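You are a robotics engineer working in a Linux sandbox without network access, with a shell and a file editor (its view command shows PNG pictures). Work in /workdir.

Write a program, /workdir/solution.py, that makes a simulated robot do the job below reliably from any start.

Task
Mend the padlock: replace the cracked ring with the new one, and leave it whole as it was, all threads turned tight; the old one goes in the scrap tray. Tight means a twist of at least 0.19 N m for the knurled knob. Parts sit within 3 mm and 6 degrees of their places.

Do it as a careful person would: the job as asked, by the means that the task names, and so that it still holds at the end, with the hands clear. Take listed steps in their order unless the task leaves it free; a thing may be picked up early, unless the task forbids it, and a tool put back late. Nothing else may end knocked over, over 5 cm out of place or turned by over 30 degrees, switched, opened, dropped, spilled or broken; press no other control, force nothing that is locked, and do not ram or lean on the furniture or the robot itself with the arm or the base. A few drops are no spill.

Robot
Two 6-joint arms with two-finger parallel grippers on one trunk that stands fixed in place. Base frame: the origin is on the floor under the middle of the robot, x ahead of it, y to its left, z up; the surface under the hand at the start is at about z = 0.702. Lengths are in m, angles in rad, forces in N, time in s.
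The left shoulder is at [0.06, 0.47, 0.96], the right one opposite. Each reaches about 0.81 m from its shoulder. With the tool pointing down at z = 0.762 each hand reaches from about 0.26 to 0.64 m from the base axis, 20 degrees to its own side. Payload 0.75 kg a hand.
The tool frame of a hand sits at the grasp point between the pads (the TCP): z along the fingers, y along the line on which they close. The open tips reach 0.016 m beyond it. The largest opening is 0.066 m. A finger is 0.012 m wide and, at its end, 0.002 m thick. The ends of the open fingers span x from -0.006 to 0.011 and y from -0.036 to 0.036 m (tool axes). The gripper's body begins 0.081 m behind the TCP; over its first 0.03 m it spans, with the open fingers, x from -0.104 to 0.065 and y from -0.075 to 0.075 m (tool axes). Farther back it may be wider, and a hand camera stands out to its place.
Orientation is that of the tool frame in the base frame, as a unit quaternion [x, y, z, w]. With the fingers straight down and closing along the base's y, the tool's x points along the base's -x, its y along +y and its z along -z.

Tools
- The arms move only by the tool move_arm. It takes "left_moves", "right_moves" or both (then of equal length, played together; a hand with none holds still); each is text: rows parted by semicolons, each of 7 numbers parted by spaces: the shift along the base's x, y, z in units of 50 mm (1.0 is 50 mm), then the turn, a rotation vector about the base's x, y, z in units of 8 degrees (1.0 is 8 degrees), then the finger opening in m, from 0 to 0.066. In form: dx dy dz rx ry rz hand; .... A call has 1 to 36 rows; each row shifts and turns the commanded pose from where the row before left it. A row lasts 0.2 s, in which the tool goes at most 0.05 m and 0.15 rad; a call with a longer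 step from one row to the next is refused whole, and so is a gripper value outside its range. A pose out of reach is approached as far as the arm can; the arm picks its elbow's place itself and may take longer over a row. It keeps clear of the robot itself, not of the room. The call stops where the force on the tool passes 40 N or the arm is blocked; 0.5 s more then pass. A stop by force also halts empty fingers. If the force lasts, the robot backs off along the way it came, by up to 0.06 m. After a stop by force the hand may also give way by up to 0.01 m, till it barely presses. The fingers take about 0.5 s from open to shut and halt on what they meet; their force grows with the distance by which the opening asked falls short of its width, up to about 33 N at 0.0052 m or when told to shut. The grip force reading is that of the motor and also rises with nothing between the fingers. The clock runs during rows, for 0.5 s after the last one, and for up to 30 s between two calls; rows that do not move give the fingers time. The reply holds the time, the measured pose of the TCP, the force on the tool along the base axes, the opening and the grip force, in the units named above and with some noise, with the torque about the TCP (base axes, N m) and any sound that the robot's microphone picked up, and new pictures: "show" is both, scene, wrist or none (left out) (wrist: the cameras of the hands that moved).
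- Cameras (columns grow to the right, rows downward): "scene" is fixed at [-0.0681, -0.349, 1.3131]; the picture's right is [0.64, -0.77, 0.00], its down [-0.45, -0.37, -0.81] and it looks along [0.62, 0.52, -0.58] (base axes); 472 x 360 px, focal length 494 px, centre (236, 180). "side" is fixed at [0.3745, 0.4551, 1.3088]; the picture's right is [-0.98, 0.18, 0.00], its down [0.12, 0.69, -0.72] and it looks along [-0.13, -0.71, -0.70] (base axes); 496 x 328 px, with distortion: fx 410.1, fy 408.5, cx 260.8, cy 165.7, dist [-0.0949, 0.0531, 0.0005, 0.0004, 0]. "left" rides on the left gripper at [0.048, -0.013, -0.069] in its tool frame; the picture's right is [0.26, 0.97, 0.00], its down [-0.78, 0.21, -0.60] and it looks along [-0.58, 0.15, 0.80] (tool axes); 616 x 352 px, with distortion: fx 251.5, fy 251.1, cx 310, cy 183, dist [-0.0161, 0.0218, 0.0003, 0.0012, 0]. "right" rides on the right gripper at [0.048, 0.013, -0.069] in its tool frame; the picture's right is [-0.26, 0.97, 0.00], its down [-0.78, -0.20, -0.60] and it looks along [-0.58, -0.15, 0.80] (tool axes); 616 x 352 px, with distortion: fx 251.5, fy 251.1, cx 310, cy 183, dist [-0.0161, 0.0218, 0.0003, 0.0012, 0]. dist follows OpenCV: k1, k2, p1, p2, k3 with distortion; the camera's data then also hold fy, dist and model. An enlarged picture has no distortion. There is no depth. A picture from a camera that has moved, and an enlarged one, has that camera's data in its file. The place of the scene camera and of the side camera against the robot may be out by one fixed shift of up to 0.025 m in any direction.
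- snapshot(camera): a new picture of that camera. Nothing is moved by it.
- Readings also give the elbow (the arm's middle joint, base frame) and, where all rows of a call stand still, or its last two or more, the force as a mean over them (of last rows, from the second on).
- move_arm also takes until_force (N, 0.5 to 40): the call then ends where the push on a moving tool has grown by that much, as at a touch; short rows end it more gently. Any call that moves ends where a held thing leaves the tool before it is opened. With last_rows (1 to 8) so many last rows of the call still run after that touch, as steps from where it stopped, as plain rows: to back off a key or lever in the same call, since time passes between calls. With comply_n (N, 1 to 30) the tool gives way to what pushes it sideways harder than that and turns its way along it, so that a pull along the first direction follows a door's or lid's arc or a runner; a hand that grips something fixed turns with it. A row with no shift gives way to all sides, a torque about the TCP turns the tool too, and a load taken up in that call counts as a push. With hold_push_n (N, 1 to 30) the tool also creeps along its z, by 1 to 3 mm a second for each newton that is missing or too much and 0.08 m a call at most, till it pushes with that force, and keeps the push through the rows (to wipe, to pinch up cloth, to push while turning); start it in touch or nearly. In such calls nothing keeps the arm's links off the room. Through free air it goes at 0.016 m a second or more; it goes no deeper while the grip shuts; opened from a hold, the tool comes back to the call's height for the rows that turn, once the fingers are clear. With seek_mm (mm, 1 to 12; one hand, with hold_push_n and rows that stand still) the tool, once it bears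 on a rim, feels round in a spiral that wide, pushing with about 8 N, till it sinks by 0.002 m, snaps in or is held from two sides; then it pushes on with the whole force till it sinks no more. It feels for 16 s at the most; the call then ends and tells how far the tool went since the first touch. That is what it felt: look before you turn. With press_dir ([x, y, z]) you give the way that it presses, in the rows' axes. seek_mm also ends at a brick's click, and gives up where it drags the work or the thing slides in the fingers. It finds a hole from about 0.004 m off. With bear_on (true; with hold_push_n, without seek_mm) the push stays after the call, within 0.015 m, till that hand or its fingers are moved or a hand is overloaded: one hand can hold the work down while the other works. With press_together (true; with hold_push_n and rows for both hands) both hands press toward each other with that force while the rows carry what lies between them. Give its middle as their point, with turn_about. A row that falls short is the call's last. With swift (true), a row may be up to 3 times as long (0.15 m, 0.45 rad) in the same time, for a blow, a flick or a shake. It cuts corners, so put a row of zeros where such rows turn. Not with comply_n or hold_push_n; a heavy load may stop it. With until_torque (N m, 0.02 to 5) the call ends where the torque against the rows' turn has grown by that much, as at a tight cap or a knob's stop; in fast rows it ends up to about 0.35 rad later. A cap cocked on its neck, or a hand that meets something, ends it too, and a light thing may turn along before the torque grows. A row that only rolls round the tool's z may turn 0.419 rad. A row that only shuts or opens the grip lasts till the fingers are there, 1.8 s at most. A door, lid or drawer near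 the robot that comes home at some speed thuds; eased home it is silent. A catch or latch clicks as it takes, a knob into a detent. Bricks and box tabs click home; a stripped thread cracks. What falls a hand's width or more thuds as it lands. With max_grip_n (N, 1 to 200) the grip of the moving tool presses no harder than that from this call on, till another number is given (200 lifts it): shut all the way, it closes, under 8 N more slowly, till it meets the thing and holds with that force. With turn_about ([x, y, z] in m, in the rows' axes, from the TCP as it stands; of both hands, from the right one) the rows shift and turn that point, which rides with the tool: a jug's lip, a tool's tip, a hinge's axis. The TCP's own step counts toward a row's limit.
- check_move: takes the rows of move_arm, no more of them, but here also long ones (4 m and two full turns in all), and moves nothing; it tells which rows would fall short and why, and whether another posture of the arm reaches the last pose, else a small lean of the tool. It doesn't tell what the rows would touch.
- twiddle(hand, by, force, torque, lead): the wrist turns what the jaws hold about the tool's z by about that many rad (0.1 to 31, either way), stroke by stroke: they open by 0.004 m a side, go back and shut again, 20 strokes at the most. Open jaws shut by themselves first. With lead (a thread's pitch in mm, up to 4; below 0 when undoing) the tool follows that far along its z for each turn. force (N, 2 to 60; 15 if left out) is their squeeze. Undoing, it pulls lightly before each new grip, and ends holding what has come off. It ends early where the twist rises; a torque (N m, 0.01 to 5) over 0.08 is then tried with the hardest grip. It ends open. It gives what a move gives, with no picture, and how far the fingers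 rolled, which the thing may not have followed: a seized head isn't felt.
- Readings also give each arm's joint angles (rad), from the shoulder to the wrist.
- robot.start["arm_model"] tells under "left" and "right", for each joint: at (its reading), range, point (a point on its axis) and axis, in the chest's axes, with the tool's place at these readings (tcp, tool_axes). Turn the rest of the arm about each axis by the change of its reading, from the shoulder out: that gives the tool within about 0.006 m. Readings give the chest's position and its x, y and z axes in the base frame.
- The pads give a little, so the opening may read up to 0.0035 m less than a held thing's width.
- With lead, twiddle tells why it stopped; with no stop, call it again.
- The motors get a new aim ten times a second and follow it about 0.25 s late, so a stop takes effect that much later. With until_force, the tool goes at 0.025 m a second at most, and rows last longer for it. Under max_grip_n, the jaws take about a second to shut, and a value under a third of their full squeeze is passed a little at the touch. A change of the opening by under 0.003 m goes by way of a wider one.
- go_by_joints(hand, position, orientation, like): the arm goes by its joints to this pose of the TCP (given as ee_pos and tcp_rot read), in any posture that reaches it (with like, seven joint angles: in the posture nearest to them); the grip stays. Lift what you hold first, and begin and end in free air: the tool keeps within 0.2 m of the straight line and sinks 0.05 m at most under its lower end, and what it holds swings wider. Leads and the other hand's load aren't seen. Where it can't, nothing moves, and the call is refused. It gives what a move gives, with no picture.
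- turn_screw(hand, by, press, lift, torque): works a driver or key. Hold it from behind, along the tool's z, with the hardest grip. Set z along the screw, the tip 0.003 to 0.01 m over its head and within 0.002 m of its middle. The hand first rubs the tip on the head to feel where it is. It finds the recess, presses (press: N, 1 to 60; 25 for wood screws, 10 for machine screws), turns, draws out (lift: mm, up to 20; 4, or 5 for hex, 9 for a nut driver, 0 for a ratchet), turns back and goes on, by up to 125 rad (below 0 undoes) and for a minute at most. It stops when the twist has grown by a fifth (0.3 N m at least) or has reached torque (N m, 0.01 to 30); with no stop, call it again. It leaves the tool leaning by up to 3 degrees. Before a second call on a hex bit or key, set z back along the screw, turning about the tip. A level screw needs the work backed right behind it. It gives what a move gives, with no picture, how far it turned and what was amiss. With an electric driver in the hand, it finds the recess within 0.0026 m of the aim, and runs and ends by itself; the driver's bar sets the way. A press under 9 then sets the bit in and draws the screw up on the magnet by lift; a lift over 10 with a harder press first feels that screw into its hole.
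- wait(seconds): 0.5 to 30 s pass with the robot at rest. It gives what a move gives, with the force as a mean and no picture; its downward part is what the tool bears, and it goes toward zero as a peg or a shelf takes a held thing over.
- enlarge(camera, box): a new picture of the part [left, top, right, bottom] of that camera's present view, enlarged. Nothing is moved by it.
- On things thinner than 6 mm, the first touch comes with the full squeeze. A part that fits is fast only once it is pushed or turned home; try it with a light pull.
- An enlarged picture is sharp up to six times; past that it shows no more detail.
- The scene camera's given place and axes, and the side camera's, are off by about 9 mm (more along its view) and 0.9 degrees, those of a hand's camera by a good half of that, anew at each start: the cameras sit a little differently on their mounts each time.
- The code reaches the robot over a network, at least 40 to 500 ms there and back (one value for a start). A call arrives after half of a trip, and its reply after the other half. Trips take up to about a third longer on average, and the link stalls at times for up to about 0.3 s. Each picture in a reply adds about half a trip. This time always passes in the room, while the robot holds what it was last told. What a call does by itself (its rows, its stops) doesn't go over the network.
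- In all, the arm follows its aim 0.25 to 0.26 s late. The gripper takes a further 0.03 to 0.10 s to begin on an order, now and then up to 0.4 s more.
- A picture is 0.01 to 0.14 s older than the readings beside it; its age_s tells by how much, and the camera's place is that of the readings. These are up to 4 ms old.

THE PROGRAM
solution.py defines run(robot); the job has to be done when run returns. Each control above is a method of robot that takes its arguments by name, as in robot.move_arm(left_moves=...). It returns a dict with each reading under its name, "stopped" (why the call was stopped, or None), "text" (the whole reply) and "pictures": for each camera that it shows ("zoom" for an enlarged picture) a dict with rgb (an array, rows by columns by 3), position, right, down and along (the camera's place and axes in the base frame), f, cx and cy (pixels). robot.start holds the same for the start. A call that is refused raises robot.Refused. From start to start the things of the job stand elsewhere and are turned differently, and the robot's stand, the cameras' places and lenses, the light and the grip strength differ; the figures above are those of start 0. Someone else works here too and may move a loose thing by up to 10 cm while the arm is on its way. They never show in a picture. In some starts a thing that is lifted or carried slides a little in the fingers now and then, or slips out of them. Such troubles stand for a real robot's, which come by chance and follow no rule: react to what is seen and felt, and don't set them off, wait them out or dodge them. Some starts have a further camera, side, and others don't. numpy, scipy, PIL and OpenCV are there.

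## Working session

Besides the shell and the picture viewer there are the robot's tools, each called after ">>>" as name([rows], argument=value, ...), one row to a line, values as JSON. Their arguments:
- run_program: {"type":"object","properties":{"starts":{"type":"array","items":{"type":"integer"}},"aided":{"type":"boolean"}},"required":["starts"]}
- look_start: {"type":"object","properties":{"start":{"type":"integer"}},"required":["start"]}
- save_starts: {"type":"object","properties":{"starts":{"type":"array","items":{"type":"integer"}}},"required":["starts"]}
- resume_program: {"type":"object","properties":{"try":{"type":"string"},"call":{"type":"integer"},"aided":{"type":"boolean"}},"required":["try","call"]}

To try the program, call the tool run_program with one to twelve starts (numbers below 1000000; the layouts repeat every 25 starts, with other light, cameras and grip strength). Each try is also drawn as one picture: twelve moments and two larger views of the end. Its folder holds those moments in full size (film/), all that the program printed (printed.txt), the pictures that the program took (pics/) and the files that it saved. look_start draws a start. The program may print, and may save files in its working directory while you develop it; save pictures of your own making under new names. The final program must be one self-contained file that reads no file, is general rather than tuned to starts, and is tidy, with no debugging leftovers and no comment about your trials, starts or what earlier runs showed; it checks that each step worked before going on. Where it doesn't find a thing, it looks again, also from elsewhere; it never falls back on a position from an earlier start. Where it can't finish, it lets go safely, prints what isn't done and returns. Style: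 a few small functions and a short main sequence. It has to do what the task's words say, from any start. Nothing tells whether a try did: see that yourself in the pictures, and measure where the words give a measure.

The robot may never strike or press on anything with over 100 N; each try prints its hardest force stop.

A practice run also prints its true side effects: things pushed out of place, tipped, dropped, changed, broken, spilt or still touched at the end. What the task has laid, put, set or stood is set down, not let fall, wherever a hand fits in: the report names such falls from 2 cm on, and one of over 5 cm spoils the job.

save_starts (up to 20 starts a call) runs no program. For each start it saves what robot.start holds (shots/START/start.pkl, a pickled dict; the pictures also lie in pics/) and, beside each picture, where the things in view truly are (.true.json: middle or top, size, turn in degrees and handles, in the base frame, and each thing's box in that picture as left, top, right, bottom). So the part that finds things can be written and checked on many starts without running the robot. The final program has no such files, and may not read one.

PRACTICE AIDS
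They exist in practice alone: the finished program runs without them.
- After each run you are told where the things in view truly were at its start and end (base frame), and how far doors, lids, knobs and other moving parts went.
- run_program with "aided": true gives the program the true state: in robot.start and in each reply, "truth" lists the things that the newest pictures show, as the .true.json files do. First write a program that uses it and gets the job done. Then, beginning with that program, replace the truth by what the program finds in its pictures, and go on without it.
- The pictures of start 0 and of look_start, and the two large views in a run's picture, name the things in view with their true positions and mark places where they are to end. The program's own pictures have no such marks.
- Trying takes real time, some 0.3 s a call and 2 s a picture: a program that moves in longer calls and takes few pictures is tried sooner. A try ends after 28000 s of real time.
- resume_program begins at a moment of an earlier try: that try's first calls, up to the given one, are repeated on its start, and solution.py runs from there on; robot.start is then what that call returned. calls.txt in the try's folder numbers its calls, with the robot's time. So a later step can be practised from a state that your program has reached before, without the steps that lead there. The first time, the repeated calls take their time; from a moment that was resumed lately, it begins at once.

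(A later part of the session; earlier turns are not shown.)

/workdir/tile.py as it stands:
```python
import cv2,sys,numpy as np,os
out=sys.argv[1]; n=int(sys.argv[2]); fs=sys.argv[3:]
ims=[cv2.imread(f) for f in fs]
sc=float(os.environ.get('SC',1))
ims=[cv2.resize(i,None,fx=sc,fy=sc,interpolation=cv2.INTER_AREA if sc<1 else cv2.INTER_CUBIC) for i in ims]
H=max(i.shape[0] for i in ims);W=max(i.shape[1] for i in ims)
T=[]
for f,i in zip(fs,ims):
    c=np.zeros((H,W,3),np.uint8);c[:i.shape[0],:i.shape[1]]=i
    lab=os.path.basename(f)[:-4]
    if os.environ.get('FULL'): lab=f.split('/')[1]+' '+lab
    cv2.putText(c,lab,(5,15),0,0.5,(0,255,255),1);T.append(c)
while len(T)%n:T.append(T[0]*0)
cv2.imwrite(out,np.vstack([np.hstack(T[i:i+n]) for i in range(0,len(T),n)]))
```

View /workdir/v/a.png

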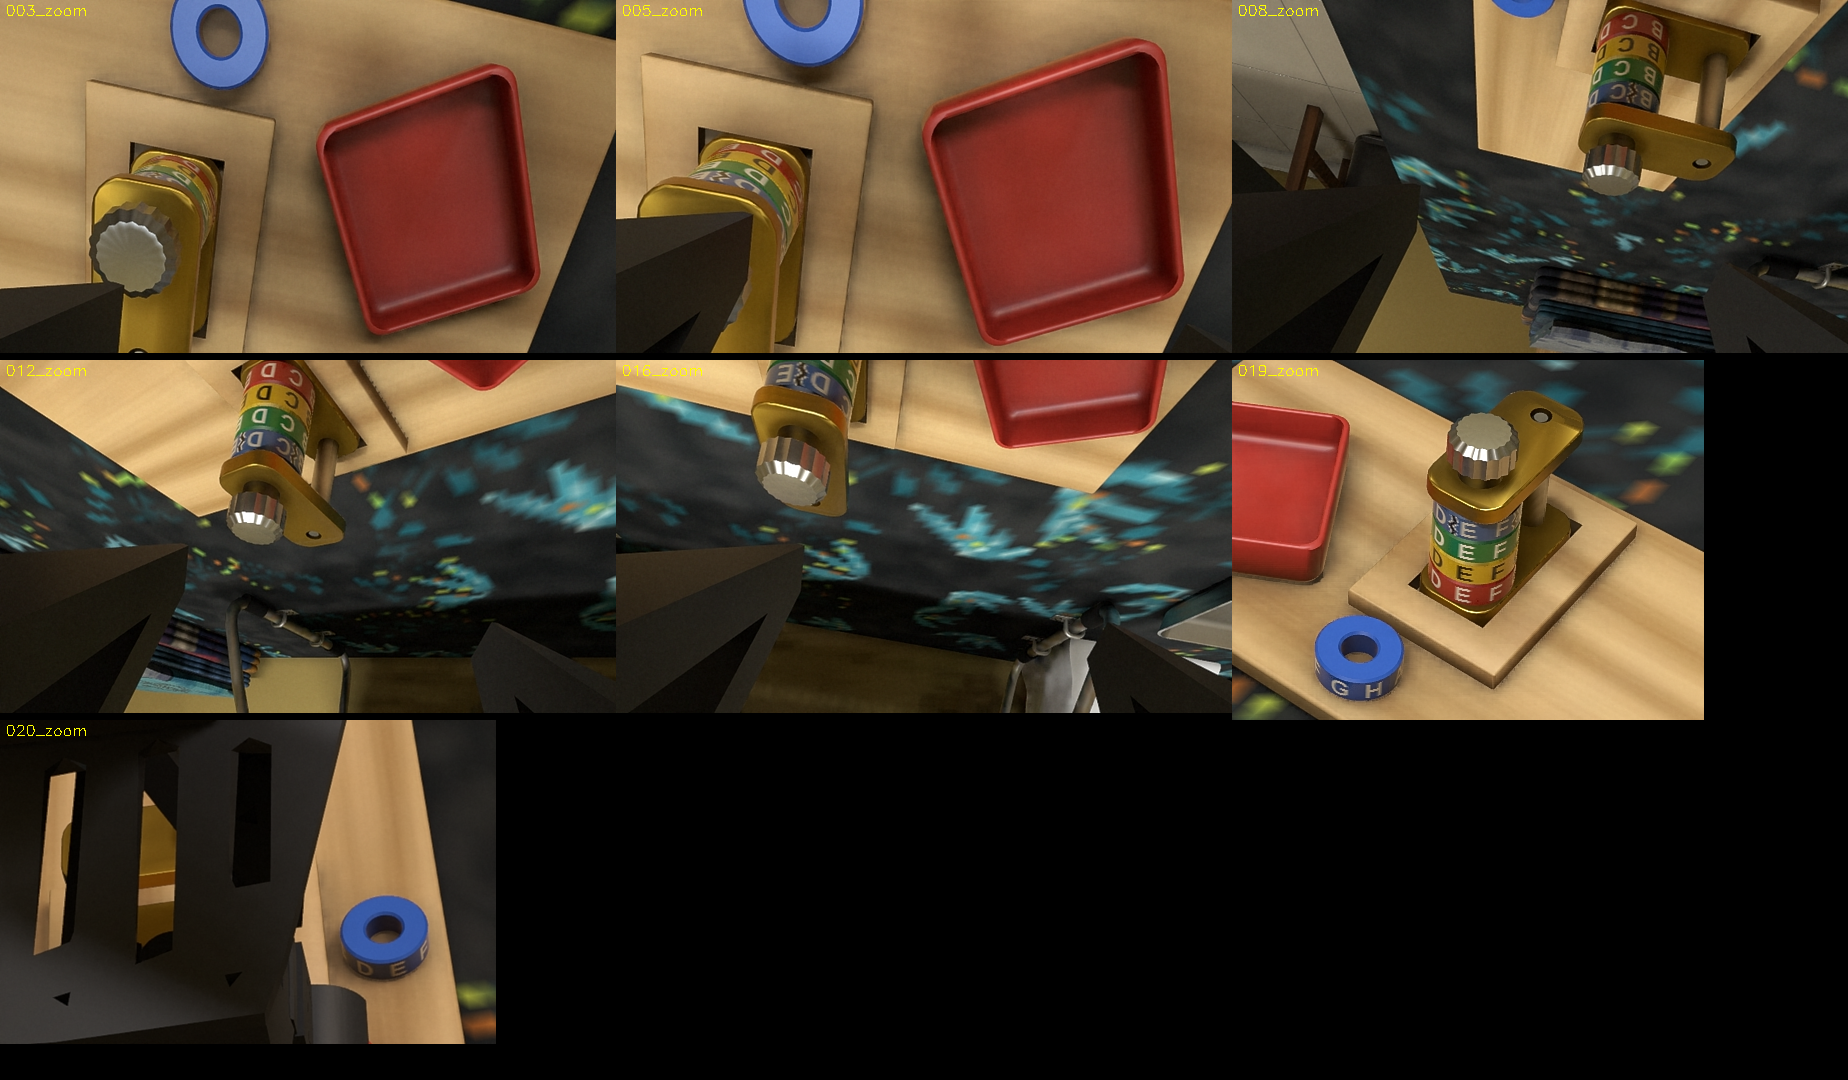

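View /workdir/v/b.png

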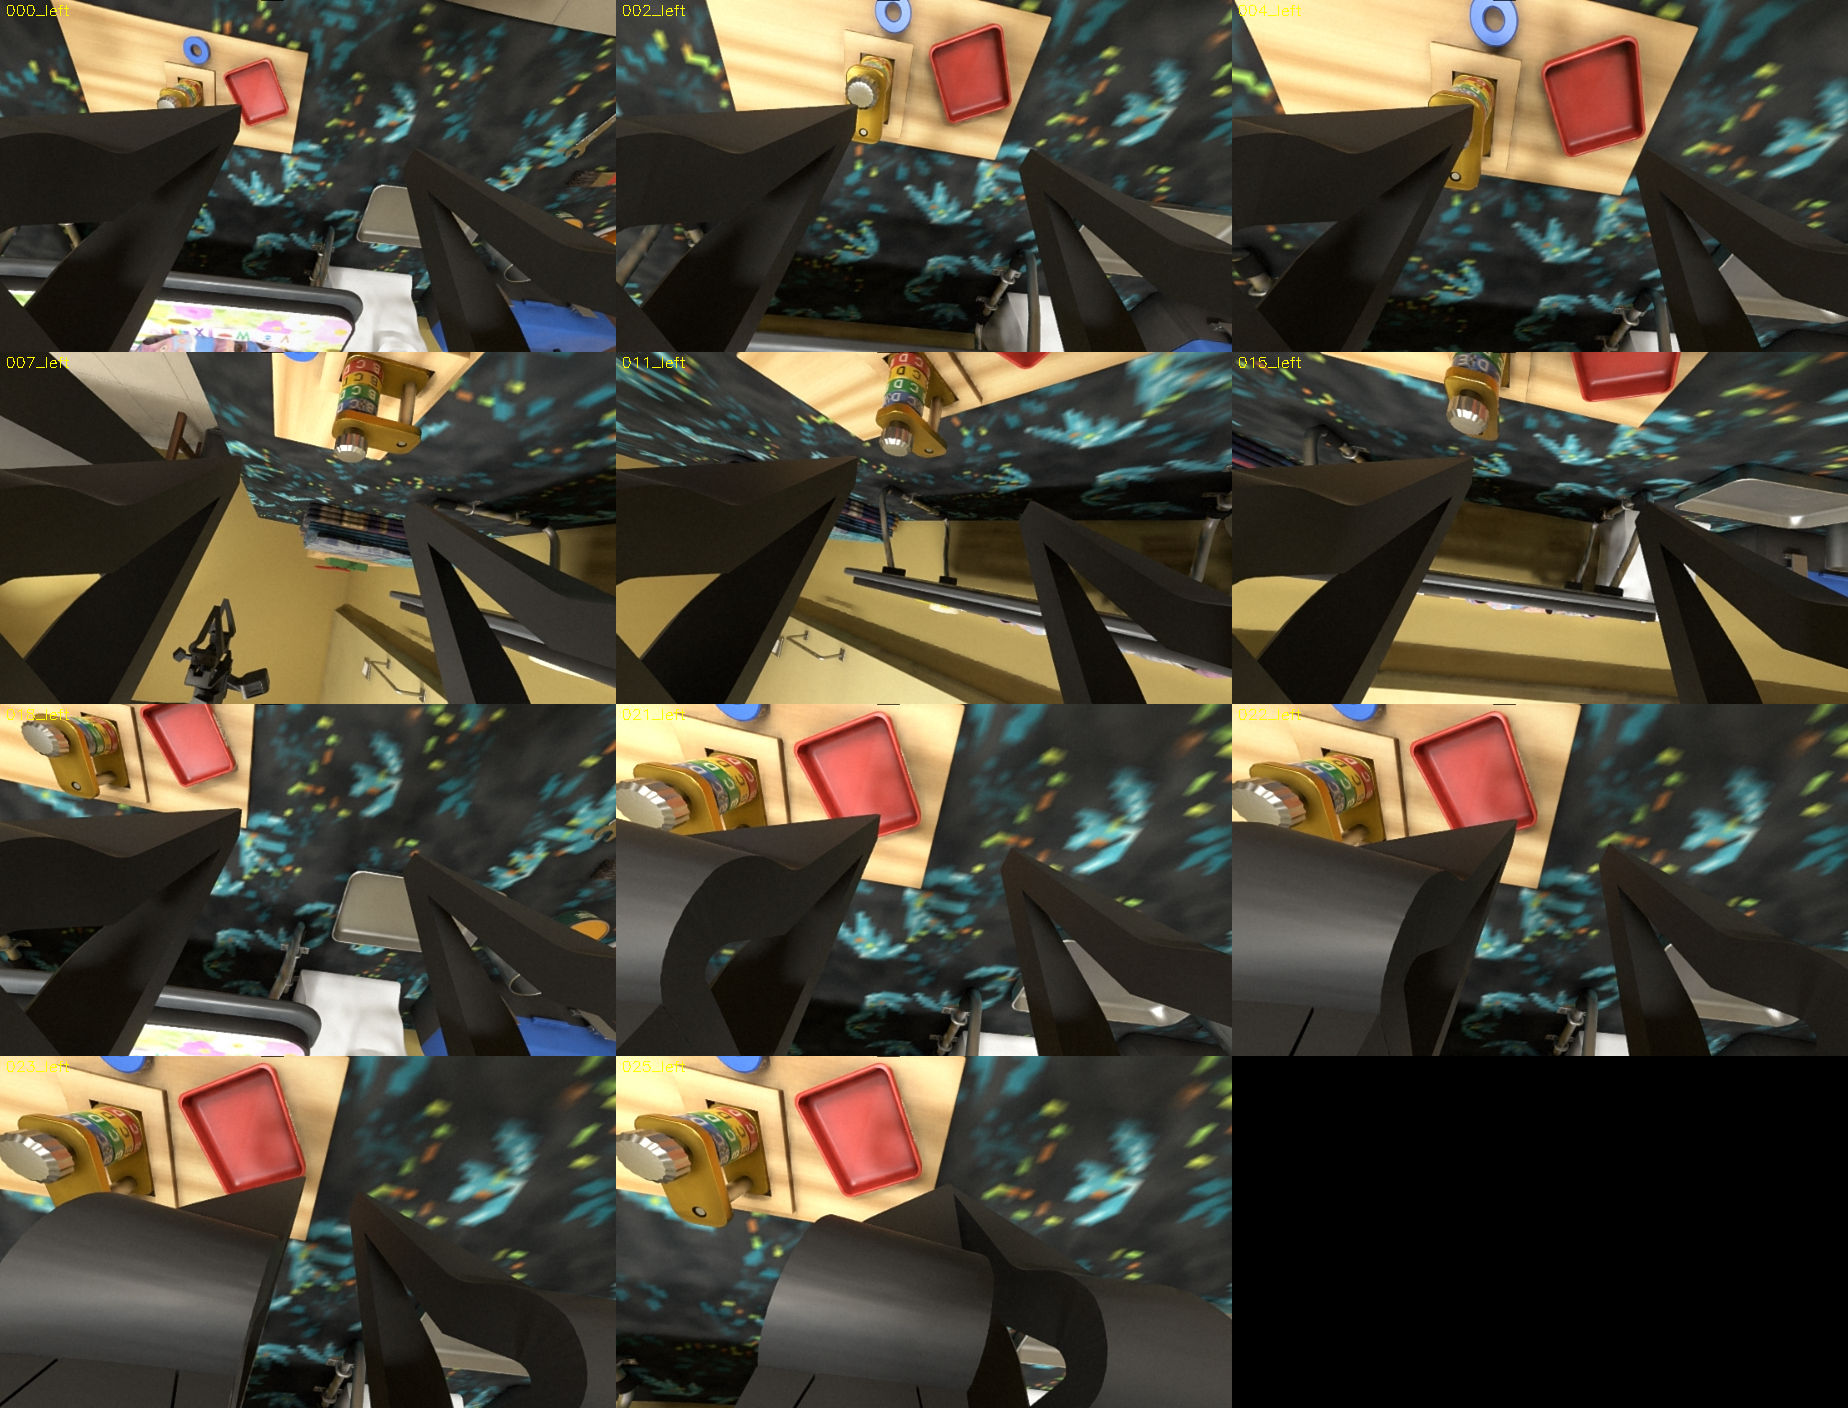

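```bash
cd /workdir; cat > a1.py <<'E'
import pickle,numpy as np
from scipy.spatial.transform import Rotation as Rot
np.set_printoptions(precision=4,suppress=True,linewidth=200)
for s in range(0,25,2):
    d=pickle.load(open(f'shots/{s}/start.pkl','rb'))
    for h in ('left',):
        R=Rot.from_quat(d[h+'_tcp_rot']);p=d['pictures'][h]
        m=d['arm_model'][h]; P=np.array(m['point'])
        print(s,h,R.inv().apply(p['position']-d[h+'_ee_pos']),R.inv().apply(p['along']),R.inv().apply(p['right']),p['f'],p['cx'],p['cy'],p['dist'],np.linalg.norm(np.diff(np.vstack([P,m['tcp']]),axis=0),axis=1))
L=pickle.load(open('runs/003_start0/log.pkl','rb'))
d=pickle.load(open(f'shots/0/start.pkl','rb'))
def fk(m,q):
    R=np.eye(3);t=np.zeros(3)
    for a,p,x,q0 in zip(q,m['point'],m['axis'],m['at']):
        if np.linalg.norm(x)<.5: continue
        r=Rot.from_rotvec(np.array(x)/np.linalg.norm(x)*(a-q0)).as_matrix()
        t=t+R@(np.array(p)-r@p);R=R@r
    return R@m['tcp']+t+[0,0,.96],R@np.array(m['tool_axes']).T
for n,r in L:
    if 'left_ee_pos' in r:
        p,R=fk(d['arm_model']['left'],r['left_joint angles'])
        print((p-r['left_ee_pos'])*1000,np.degrees((Rot.from_matrix(R)*Rot.from_quat(r['left_tcp_rot']).inv()).as_rotvec()))
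print(L[1][1].keys()); print(L[2][1].keys(),L[2][1]['pictures']['zoom'].keys()); print(L[1][1]['stopped'])
E
python3 a1.py
```

```text
0 left [ 0.0471 -0.0134 -0.0701] [-0.5758  0.1504  0.8037] [0.2545 0.9671 0.0013] 251.5 310.0 183.0 [-0.0161  0.0218  0.0003  0.0012  0.    ] [0.048  0.     0.3059 0.2    0.1    0.1047 0.095 ]
2 left [ 0.0468 -0.0119 -0.0702] [-0.577   0.1531  0.8021] [ 0.2562  0.9666 -0.0002] 251.5 310.0 183.0 [-0.0161  0.0218  0.0003  0.0012  0.    ] [0.048  0.     0.3059 0.2    0.1001 0.1047 0.095 ]
4 left [ 0.0482 -0.0137 -0.07  ] [-0.5769  0.1515  0.8027] [0.2553 0.9669 0.0012] 251.5 310.0 183.0 [-0.0161  0.0218  0.0003  0.0012  0.    ] [0.048  0.     0.3059 0.2    0.1    0.1047 0.095 ]
6 left [ 0.0481 -0.0117 -0.07  ] [-0.5777  0.1532  0.8017] [0.2564 0.9666 0.0001] 251.5 310.0 183.0 [-0.0161  0.0218  0.0003  0.0012  0.    ] [0.048  0.     0.3058 0.2    0.1    0.1047 0.095 ]
8 left [ 0.0483 -0.0131 -0.0701] [-0.5754  0.1539  0.8032] [ 0.2562  0.9667 -0.0017] 251.5 310.0 183.0 [-0.0161  0.0218  0.0003  0.0012  0.    ] [0.048  0.     0.3059 0.1999 0.1001 0.1047 0.095 ]
10 left [ 0.0475 -0.0119 -0.0698] [-0.5781  0.1522  0.8017] [0.2554 0.9668 0.0005] 251.5 310.0 183.0 [-0.0161  0.0218  0.0003  0.0012  0.    ] [0.048  0.     0.3058 0.2    0.1    0.1047 0.095 ]
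12 left [ 0.0488 -0.0123 -0.07  ] [-0.5781  0.1537  0.8013] [0.257  0.9664 0.0001] 251.5 310.0 183.0 [-0.0161  0.0218  0.0003  0.0012  0.    ] [0.048  0.     0.3058 0.1999 0.1001 0.1048 0.0949]
14 left [ 0.0487 -0.013  -0.0698] [-0.5771  0.1528  0.8022] [0.2571 0.9664 0.0008] 251.5 310.0 183.0 [-0.0161  0.0218  0.0003  0.0012  0.    ] [0.048  0.     0.3058 0.2    0.1001 0.1048 0.0949]
16 left [ 0.0473 -0.0133 -0.0699] [-0.5754  0.1539  0.8033] [ 0.2563  0.9665 -0.0017] 251.5 310.0 183.0 [-0.0161  0.0218  0.0003  0.0012  0.    ] [0.048  0.     0.3058 0.2    0.1001 0.1047 0.095 ]
18 left [ 0.0471 -0.0133 -0.0698] [-0.5765  0.1533  0.8026] [ 0.2566  0.9665 -0.0004] 251.5 310.0 183.0 [-0.0161  0.0218  0.0003  0.0012  0.    ] [0.0481 0.     0.3058 0.2    0.1    0.1048 0.0949]
20 left [ 0.0471 -0.0131 -0.0699] [-0.5784  0.1533  0.8012] [0.2562 0.9666 0.0001] 251.5 310.0 183.0 [-0.0161  0.0218  0.0003  0.0012  0.    ] [0.0481 0.     0.3059 0.2    0.1    0.1048 0.0949]
22 left [ 0.0481 -0.0134 -0.0697] [-0.5774  0.1542  0.8017] [ 0.2564  0.9666 -0.0012] 251.5 310.0 183.0 [-0.0161  0.0218  0.0003  0.0012  0.    ] [0.048  0.     0.3059 0.2    0.1    0.1047 0.095 ]
24 left [ 0.0483 -0.0131 -0.0697] [-0.5774  0.1532  0.8019] [0.2571 0.9664 0.0005] 251.5 310.0 183.0 [-0.0161  0.0218  0.0003  0.0012  0.    ] [0.048  0.     0.3058 0.2    0.1    0.1047 0.0949]
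[-0.2352 -0.0922 -0.3614] [0.0437 0.0212 0.0394]
[-0.3357  0.0574  0.1527] [-0.0747  0.0077 -0.0174]
[ 0.1571 -0.1948  0.1444] [-0.0171  0.0263 -0.0748]
[ 0.195  -0.0316 -0.152 ] [0.0615 0.0375 0.1531]
[-0.8241 -0.1286 -0.202 ] [ 0.0036 -0.0616 -0.114 ]
[-0.1678  0.0322 -0.1186] [ 0.0156  0.0419 -0.0619]
[-0.0191 -0.094   0.001 ] [-0.0424 -0.0029  0.0572]
[ 0.1347  0.1202 -0.14  ] [0.039  0.0054 0.0245]
[-0.0107 -0.6387  0.2735] [-0.0085  0.0326 -0.1154]
[-0.4473 -0.3176  0.132 ] [ 0.0125 -0.0471  0.0462]
[0.4814 0.1337 0.429 ] [-0.0225 -0.079   0.013 ]
[ 0.0093 -0.3317  0.857 ] [-0.0827 -0.0478 -0.0793]
[-0.203   0.1467 -0.1852] [ 0.1279 -0.0684 -0.1087]
[-0.5898 -0.6085  0.2315] [-0.1204 -0.0674 -0.0748]
[-0.3966 -0.6297 -0.0988] [-0.1204 -0.0674 -0.0748]
[-0.4966 -0.5297 -0.0988] [-0.1204  0.0472 -0.0746]
[-0.3966 -0.1297 -0.3988] [-0.0058  0.0471 -0.0747]
dict_keys(['stopped', 'text', 'time', 'left_ee_pos', 'left_tcp_rot', 'left_force', 'left_wrist_torque', 'left_opening', 'left_grip_force', 'left_joint angles', 'left_elbow', 'left hand out of reach, approached as far as the arm can', 'right_ee_pos', 'right_tcp_rot', 'right_force', 'right_wrist_torque', 'right_opening', 'right_grip_force', 'right_joint angles', 'right_elbow', "left joints allow a turn about the tool's z of", 'chest position', 'chest axes', 'truth', 'pictures'])
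dict_keys(['stopped', 'text', '2.70 times; it has an f, cx and cy of its own', 'truth', 'pictures']) dict_keys(['position', 'right', 'down', 'along', 'f', 'cx', 'cy', 'age_s', 'rgb'])
None
```

```bash
cd /workdir; mkdir -p dev; cat > dev/exp_base.py <<'E'
import numpy as np, pickle, cv2
from scipy.spatial.transform import Rotation as Rot
class Rec:
    def __init__(s,robot):
        s.robot=robot; s.start=robot.start; s.Refused=robot.Refused; s.log=[('start',{},robot.start)]
    def __getattr__(s,n):
        f=getattr(s.robot,n)
        def g(**k):
            r=f(**k); s.log.append((n,k,r)); return r
        return g
    def note(s,n,**k): s.log.append(('note',k,{'text':n}))
    def save(s): pickle.dump(s.log,open('log.pkl','wb'))
D=Rot.from_quat([0,1,0,0])
def ori(yaw=0,tilt=0): return Rot.from_euler('z',yaw,degrees=True)*Rot.from_euler('y',-tilt,degrees=True)*D
class A:
    def __init__(s,robot,h):
        s.robot=robot;s.h=h;s.p=np.array(robot.start[h+'_ee_pos']);s.R=Rot.from_quat(robot.start[h+'_tcp_rot']);s.g=0.066;s.r=robot.start
    def go(s,p=None,R=None,g=None,still=1,step=0.03,**k):
        p=s.p if p is None else np.array(p,float); R=s.R if R is None else R; s.g=s.g if g is None else g
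        d=p-s.p; w=(R*s.R.inv()).as_rotvec()
        n=int(max(1,np.ceil(np.linalg.norm(d)/step),np.ceil(np.linalg.norm(w)/0.12)))
        row=' '.join('%.5f'%v for v in [*(d/n/0.05),*(np.degrees(w)/n/8),s.g])
        s.robot.note('cmd',h=s.h,p=p,R=R.as_matrix())
        s.r=s.robot.move_arm(**{s.h+'_moves':';'.join([row]*n+['0 0 0 0 0 0 %f'%s.g]*still)},**k)
        s.p=p;s.R=R
        if s.r['stopped'] or 'reach' in s.r['text']: print('!!',p,s.r['stopped'],[l for l in s.r['text'].split('\n') if 'reach' in l])
        return s.r
def zoom_at(robot,cam,pic,P,z):
    d=np.array(P)-pic['position']; H,W=pic['rgb'].shape[:2]
    u=pic['cx']+pic['f']*(d@pic['right'])/(d@pic['along']); v=pic['cy']+pic['f']*(d@pic['down'])/(d@pic['along'])
    w,h=W/z,H/z; l=np.clip(u-w/2,0,W-w); t=np.clip(v-h/2,0,H-h)
    return robot.enlarge(camera=cam,box=[int(l),int(t),int(l+w),int(t+h)])
def run(robot):
    robot=Rec(robot)
    try: main(robot)
    finally: robot.save()
E
cat > dev/exp2.py <<'E'
def main(robot):
    c=[t for t in robot.start['truth'] if t['name']=='knurled knob'][0]['centre']
    x,y=c[:2]
    L=A(robot,'left');Rr=A(robot,'right')
    Rr.go([0.3,-0.25,1.03],D)
    def shots(z=(1,2)):
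        pic=L.r['pictures']['left']
        for k in z: zoom_at(robot,'left',pic,[x+0.015,y,0.75],k)
    L.go([x-0.05,y,0.93],D,show='wrist'); shots()
    L.go([x-0.03,y-0.02,0.86],D,show='wrist'); shots((1,1.7))
    for yaw in (-120,-80,-40,40,80):
        R=ori(yaw); L.go(np.array([x+0.015,y,0.84])+R.apply([0.04,0,0]),R,show='wrist'); shots((1,1.7))
    R=ori(-90,15); L.go([x+0.02,y+0.07,0.84],R); L.go([x+0.02,y+0.07,0.79],R,show='wrist'); shots((2.2,))
    L.go([x+0.02,y+0.07,0.86],R)
    L.go([x-0.04,y-0.10,0.86],D)
    L.go([x-0.02,y-0.10,0.77],D)
    for g in (0.066,0.05,0.035,0.025,0.012):
        L.go(g=g,show='wrist'); robot.enlarge(camera='left',box=[215,70,435,196])
    L.go([x-0.02,y-0.10,0.86],D,g=0.035)
    L.go([x,y+0.10,0.86],D)
    for yaw in (0,-90,-45):
        L.go([x,y+0.09,0.80],ori(yaw))
        for cam in ('scene','side'): zoom_at(robot,cam,robot.start['pictures'][cam],np.array(L.r['left_ee_pos'])+[0,0,0.01],6)
    L.go([x,y+0.1,0.85],D);L.go([x,y,0.85],D)
    robot.note('steps')
    for ax in range(3):
        for sgn,n in ((1,8),(-1,16),(1,8)):
            for i in range(n):
                d=np.zeros(3);d[ax]=sgn*0.002; L.go(L.p+d,still=0)
    for ax in range(3):
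        for sgn,n in ((1,4),(-1,8),(1,4)):
            for i in range(n):
                d=np.zeros(3);d[ax]=sgn*0.012; L.go(R=Rot.from_rotvec(d)*L.R,still=0)
    for t in (1,2,5,10,20): robot.wait(seconds=t)
E
cat dev/exp_base.py dev/exp2.py > solution.py
```

```text
(no output)
```

>>> run_program(starts=[2], aided=true)

```text
start 2: the program ran to its end; ended at 217 s after 200 calls; force stops 0; side effects: none; picture: runs/004_start2/film.png
truly, at the start (base frame, m): letter ring middle [0.425, 0.15, 0.73], turned -90.0 degrees; letter ring middle [0.425, 0.15, 0.742], turned -90.0 degrees; letter ring middle [0.425, 0.15, 0.754], turned -90.0 degrees; new ring middle [0.419, 0.221, 0.718], turned -9.0 degrees; end plate middle [0.444, 0.15, 0.777], turned -90.0 degrees; knurled knob middle [0.425, 0.15, 0.792], turned -90.0 degrees; cracked ring middle [0.425, 0.15, 0.766], turned -90.0 degrees; scrap top [0.341, 0.132, 0.716], turned -176.0 degrees; scrap tray middle [0.341, 0.132, 0.723], turned -176.0 degrees; padlock frame middle [0.444, 0.15, 0.751], turned -90.0 degrees; mending board middle [0.425, 0.15, 0.711], turned -90.0 degrees
truly, at the end (base frame, m): letter ring middle [0.425, 0.15, 0.73], turned -90.0 degrees; letter ring middle [0.425, 0.15, 0.742], turned -90.0 degrees; letter ring middle [0.425, 0.15, 0.754], turned -90.0 degrees; new ring middle [0.419, 0.221, 0.718], turned -9.0 degrees; end plate middle [0.444, 0.15, 0.777], turned -90.0 degrees; knurled knob middle [0.425, 0.15, 0.792], turned -90.0 degrees; cracked ring middle [0.425, 0.15, 0.766], turned -90.0 degrees; scrap top [0.341, 0.132, 0.716], turned -176.0 degrees; padlock frame middle [0.444, 0.15, 0.751], turned -90.0 degrees; mending board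 middle [0.425, 0.15, 0.711], turned -90.0 degrees; scrap tray middle [0.341, 0.132, 0.723], turned -176.0 degrees; striped rag middle [0.82, 0.27, 0.956], its own corners [[0.787, 0.452, 0.942], [0.748, 0.144, 0.942], [0.916, 0.157, 0.942], [0.934, 0.344, 0.942]], 60% lying open; large screwdriver middle [0.791, 0.015, 0.955], turned 96.0 degrees
```

```bash
cd /workdir; P=runs/004_start2/pics; ls $P/*zoom.png | wc -l; python3 tile.py v/a.png 3 $(ls $P/*zoom.png | head -15); python3 tile.py v/b.png 3 $(ls $P/*zoom.png | tail -n +16)
```

```text
26
```

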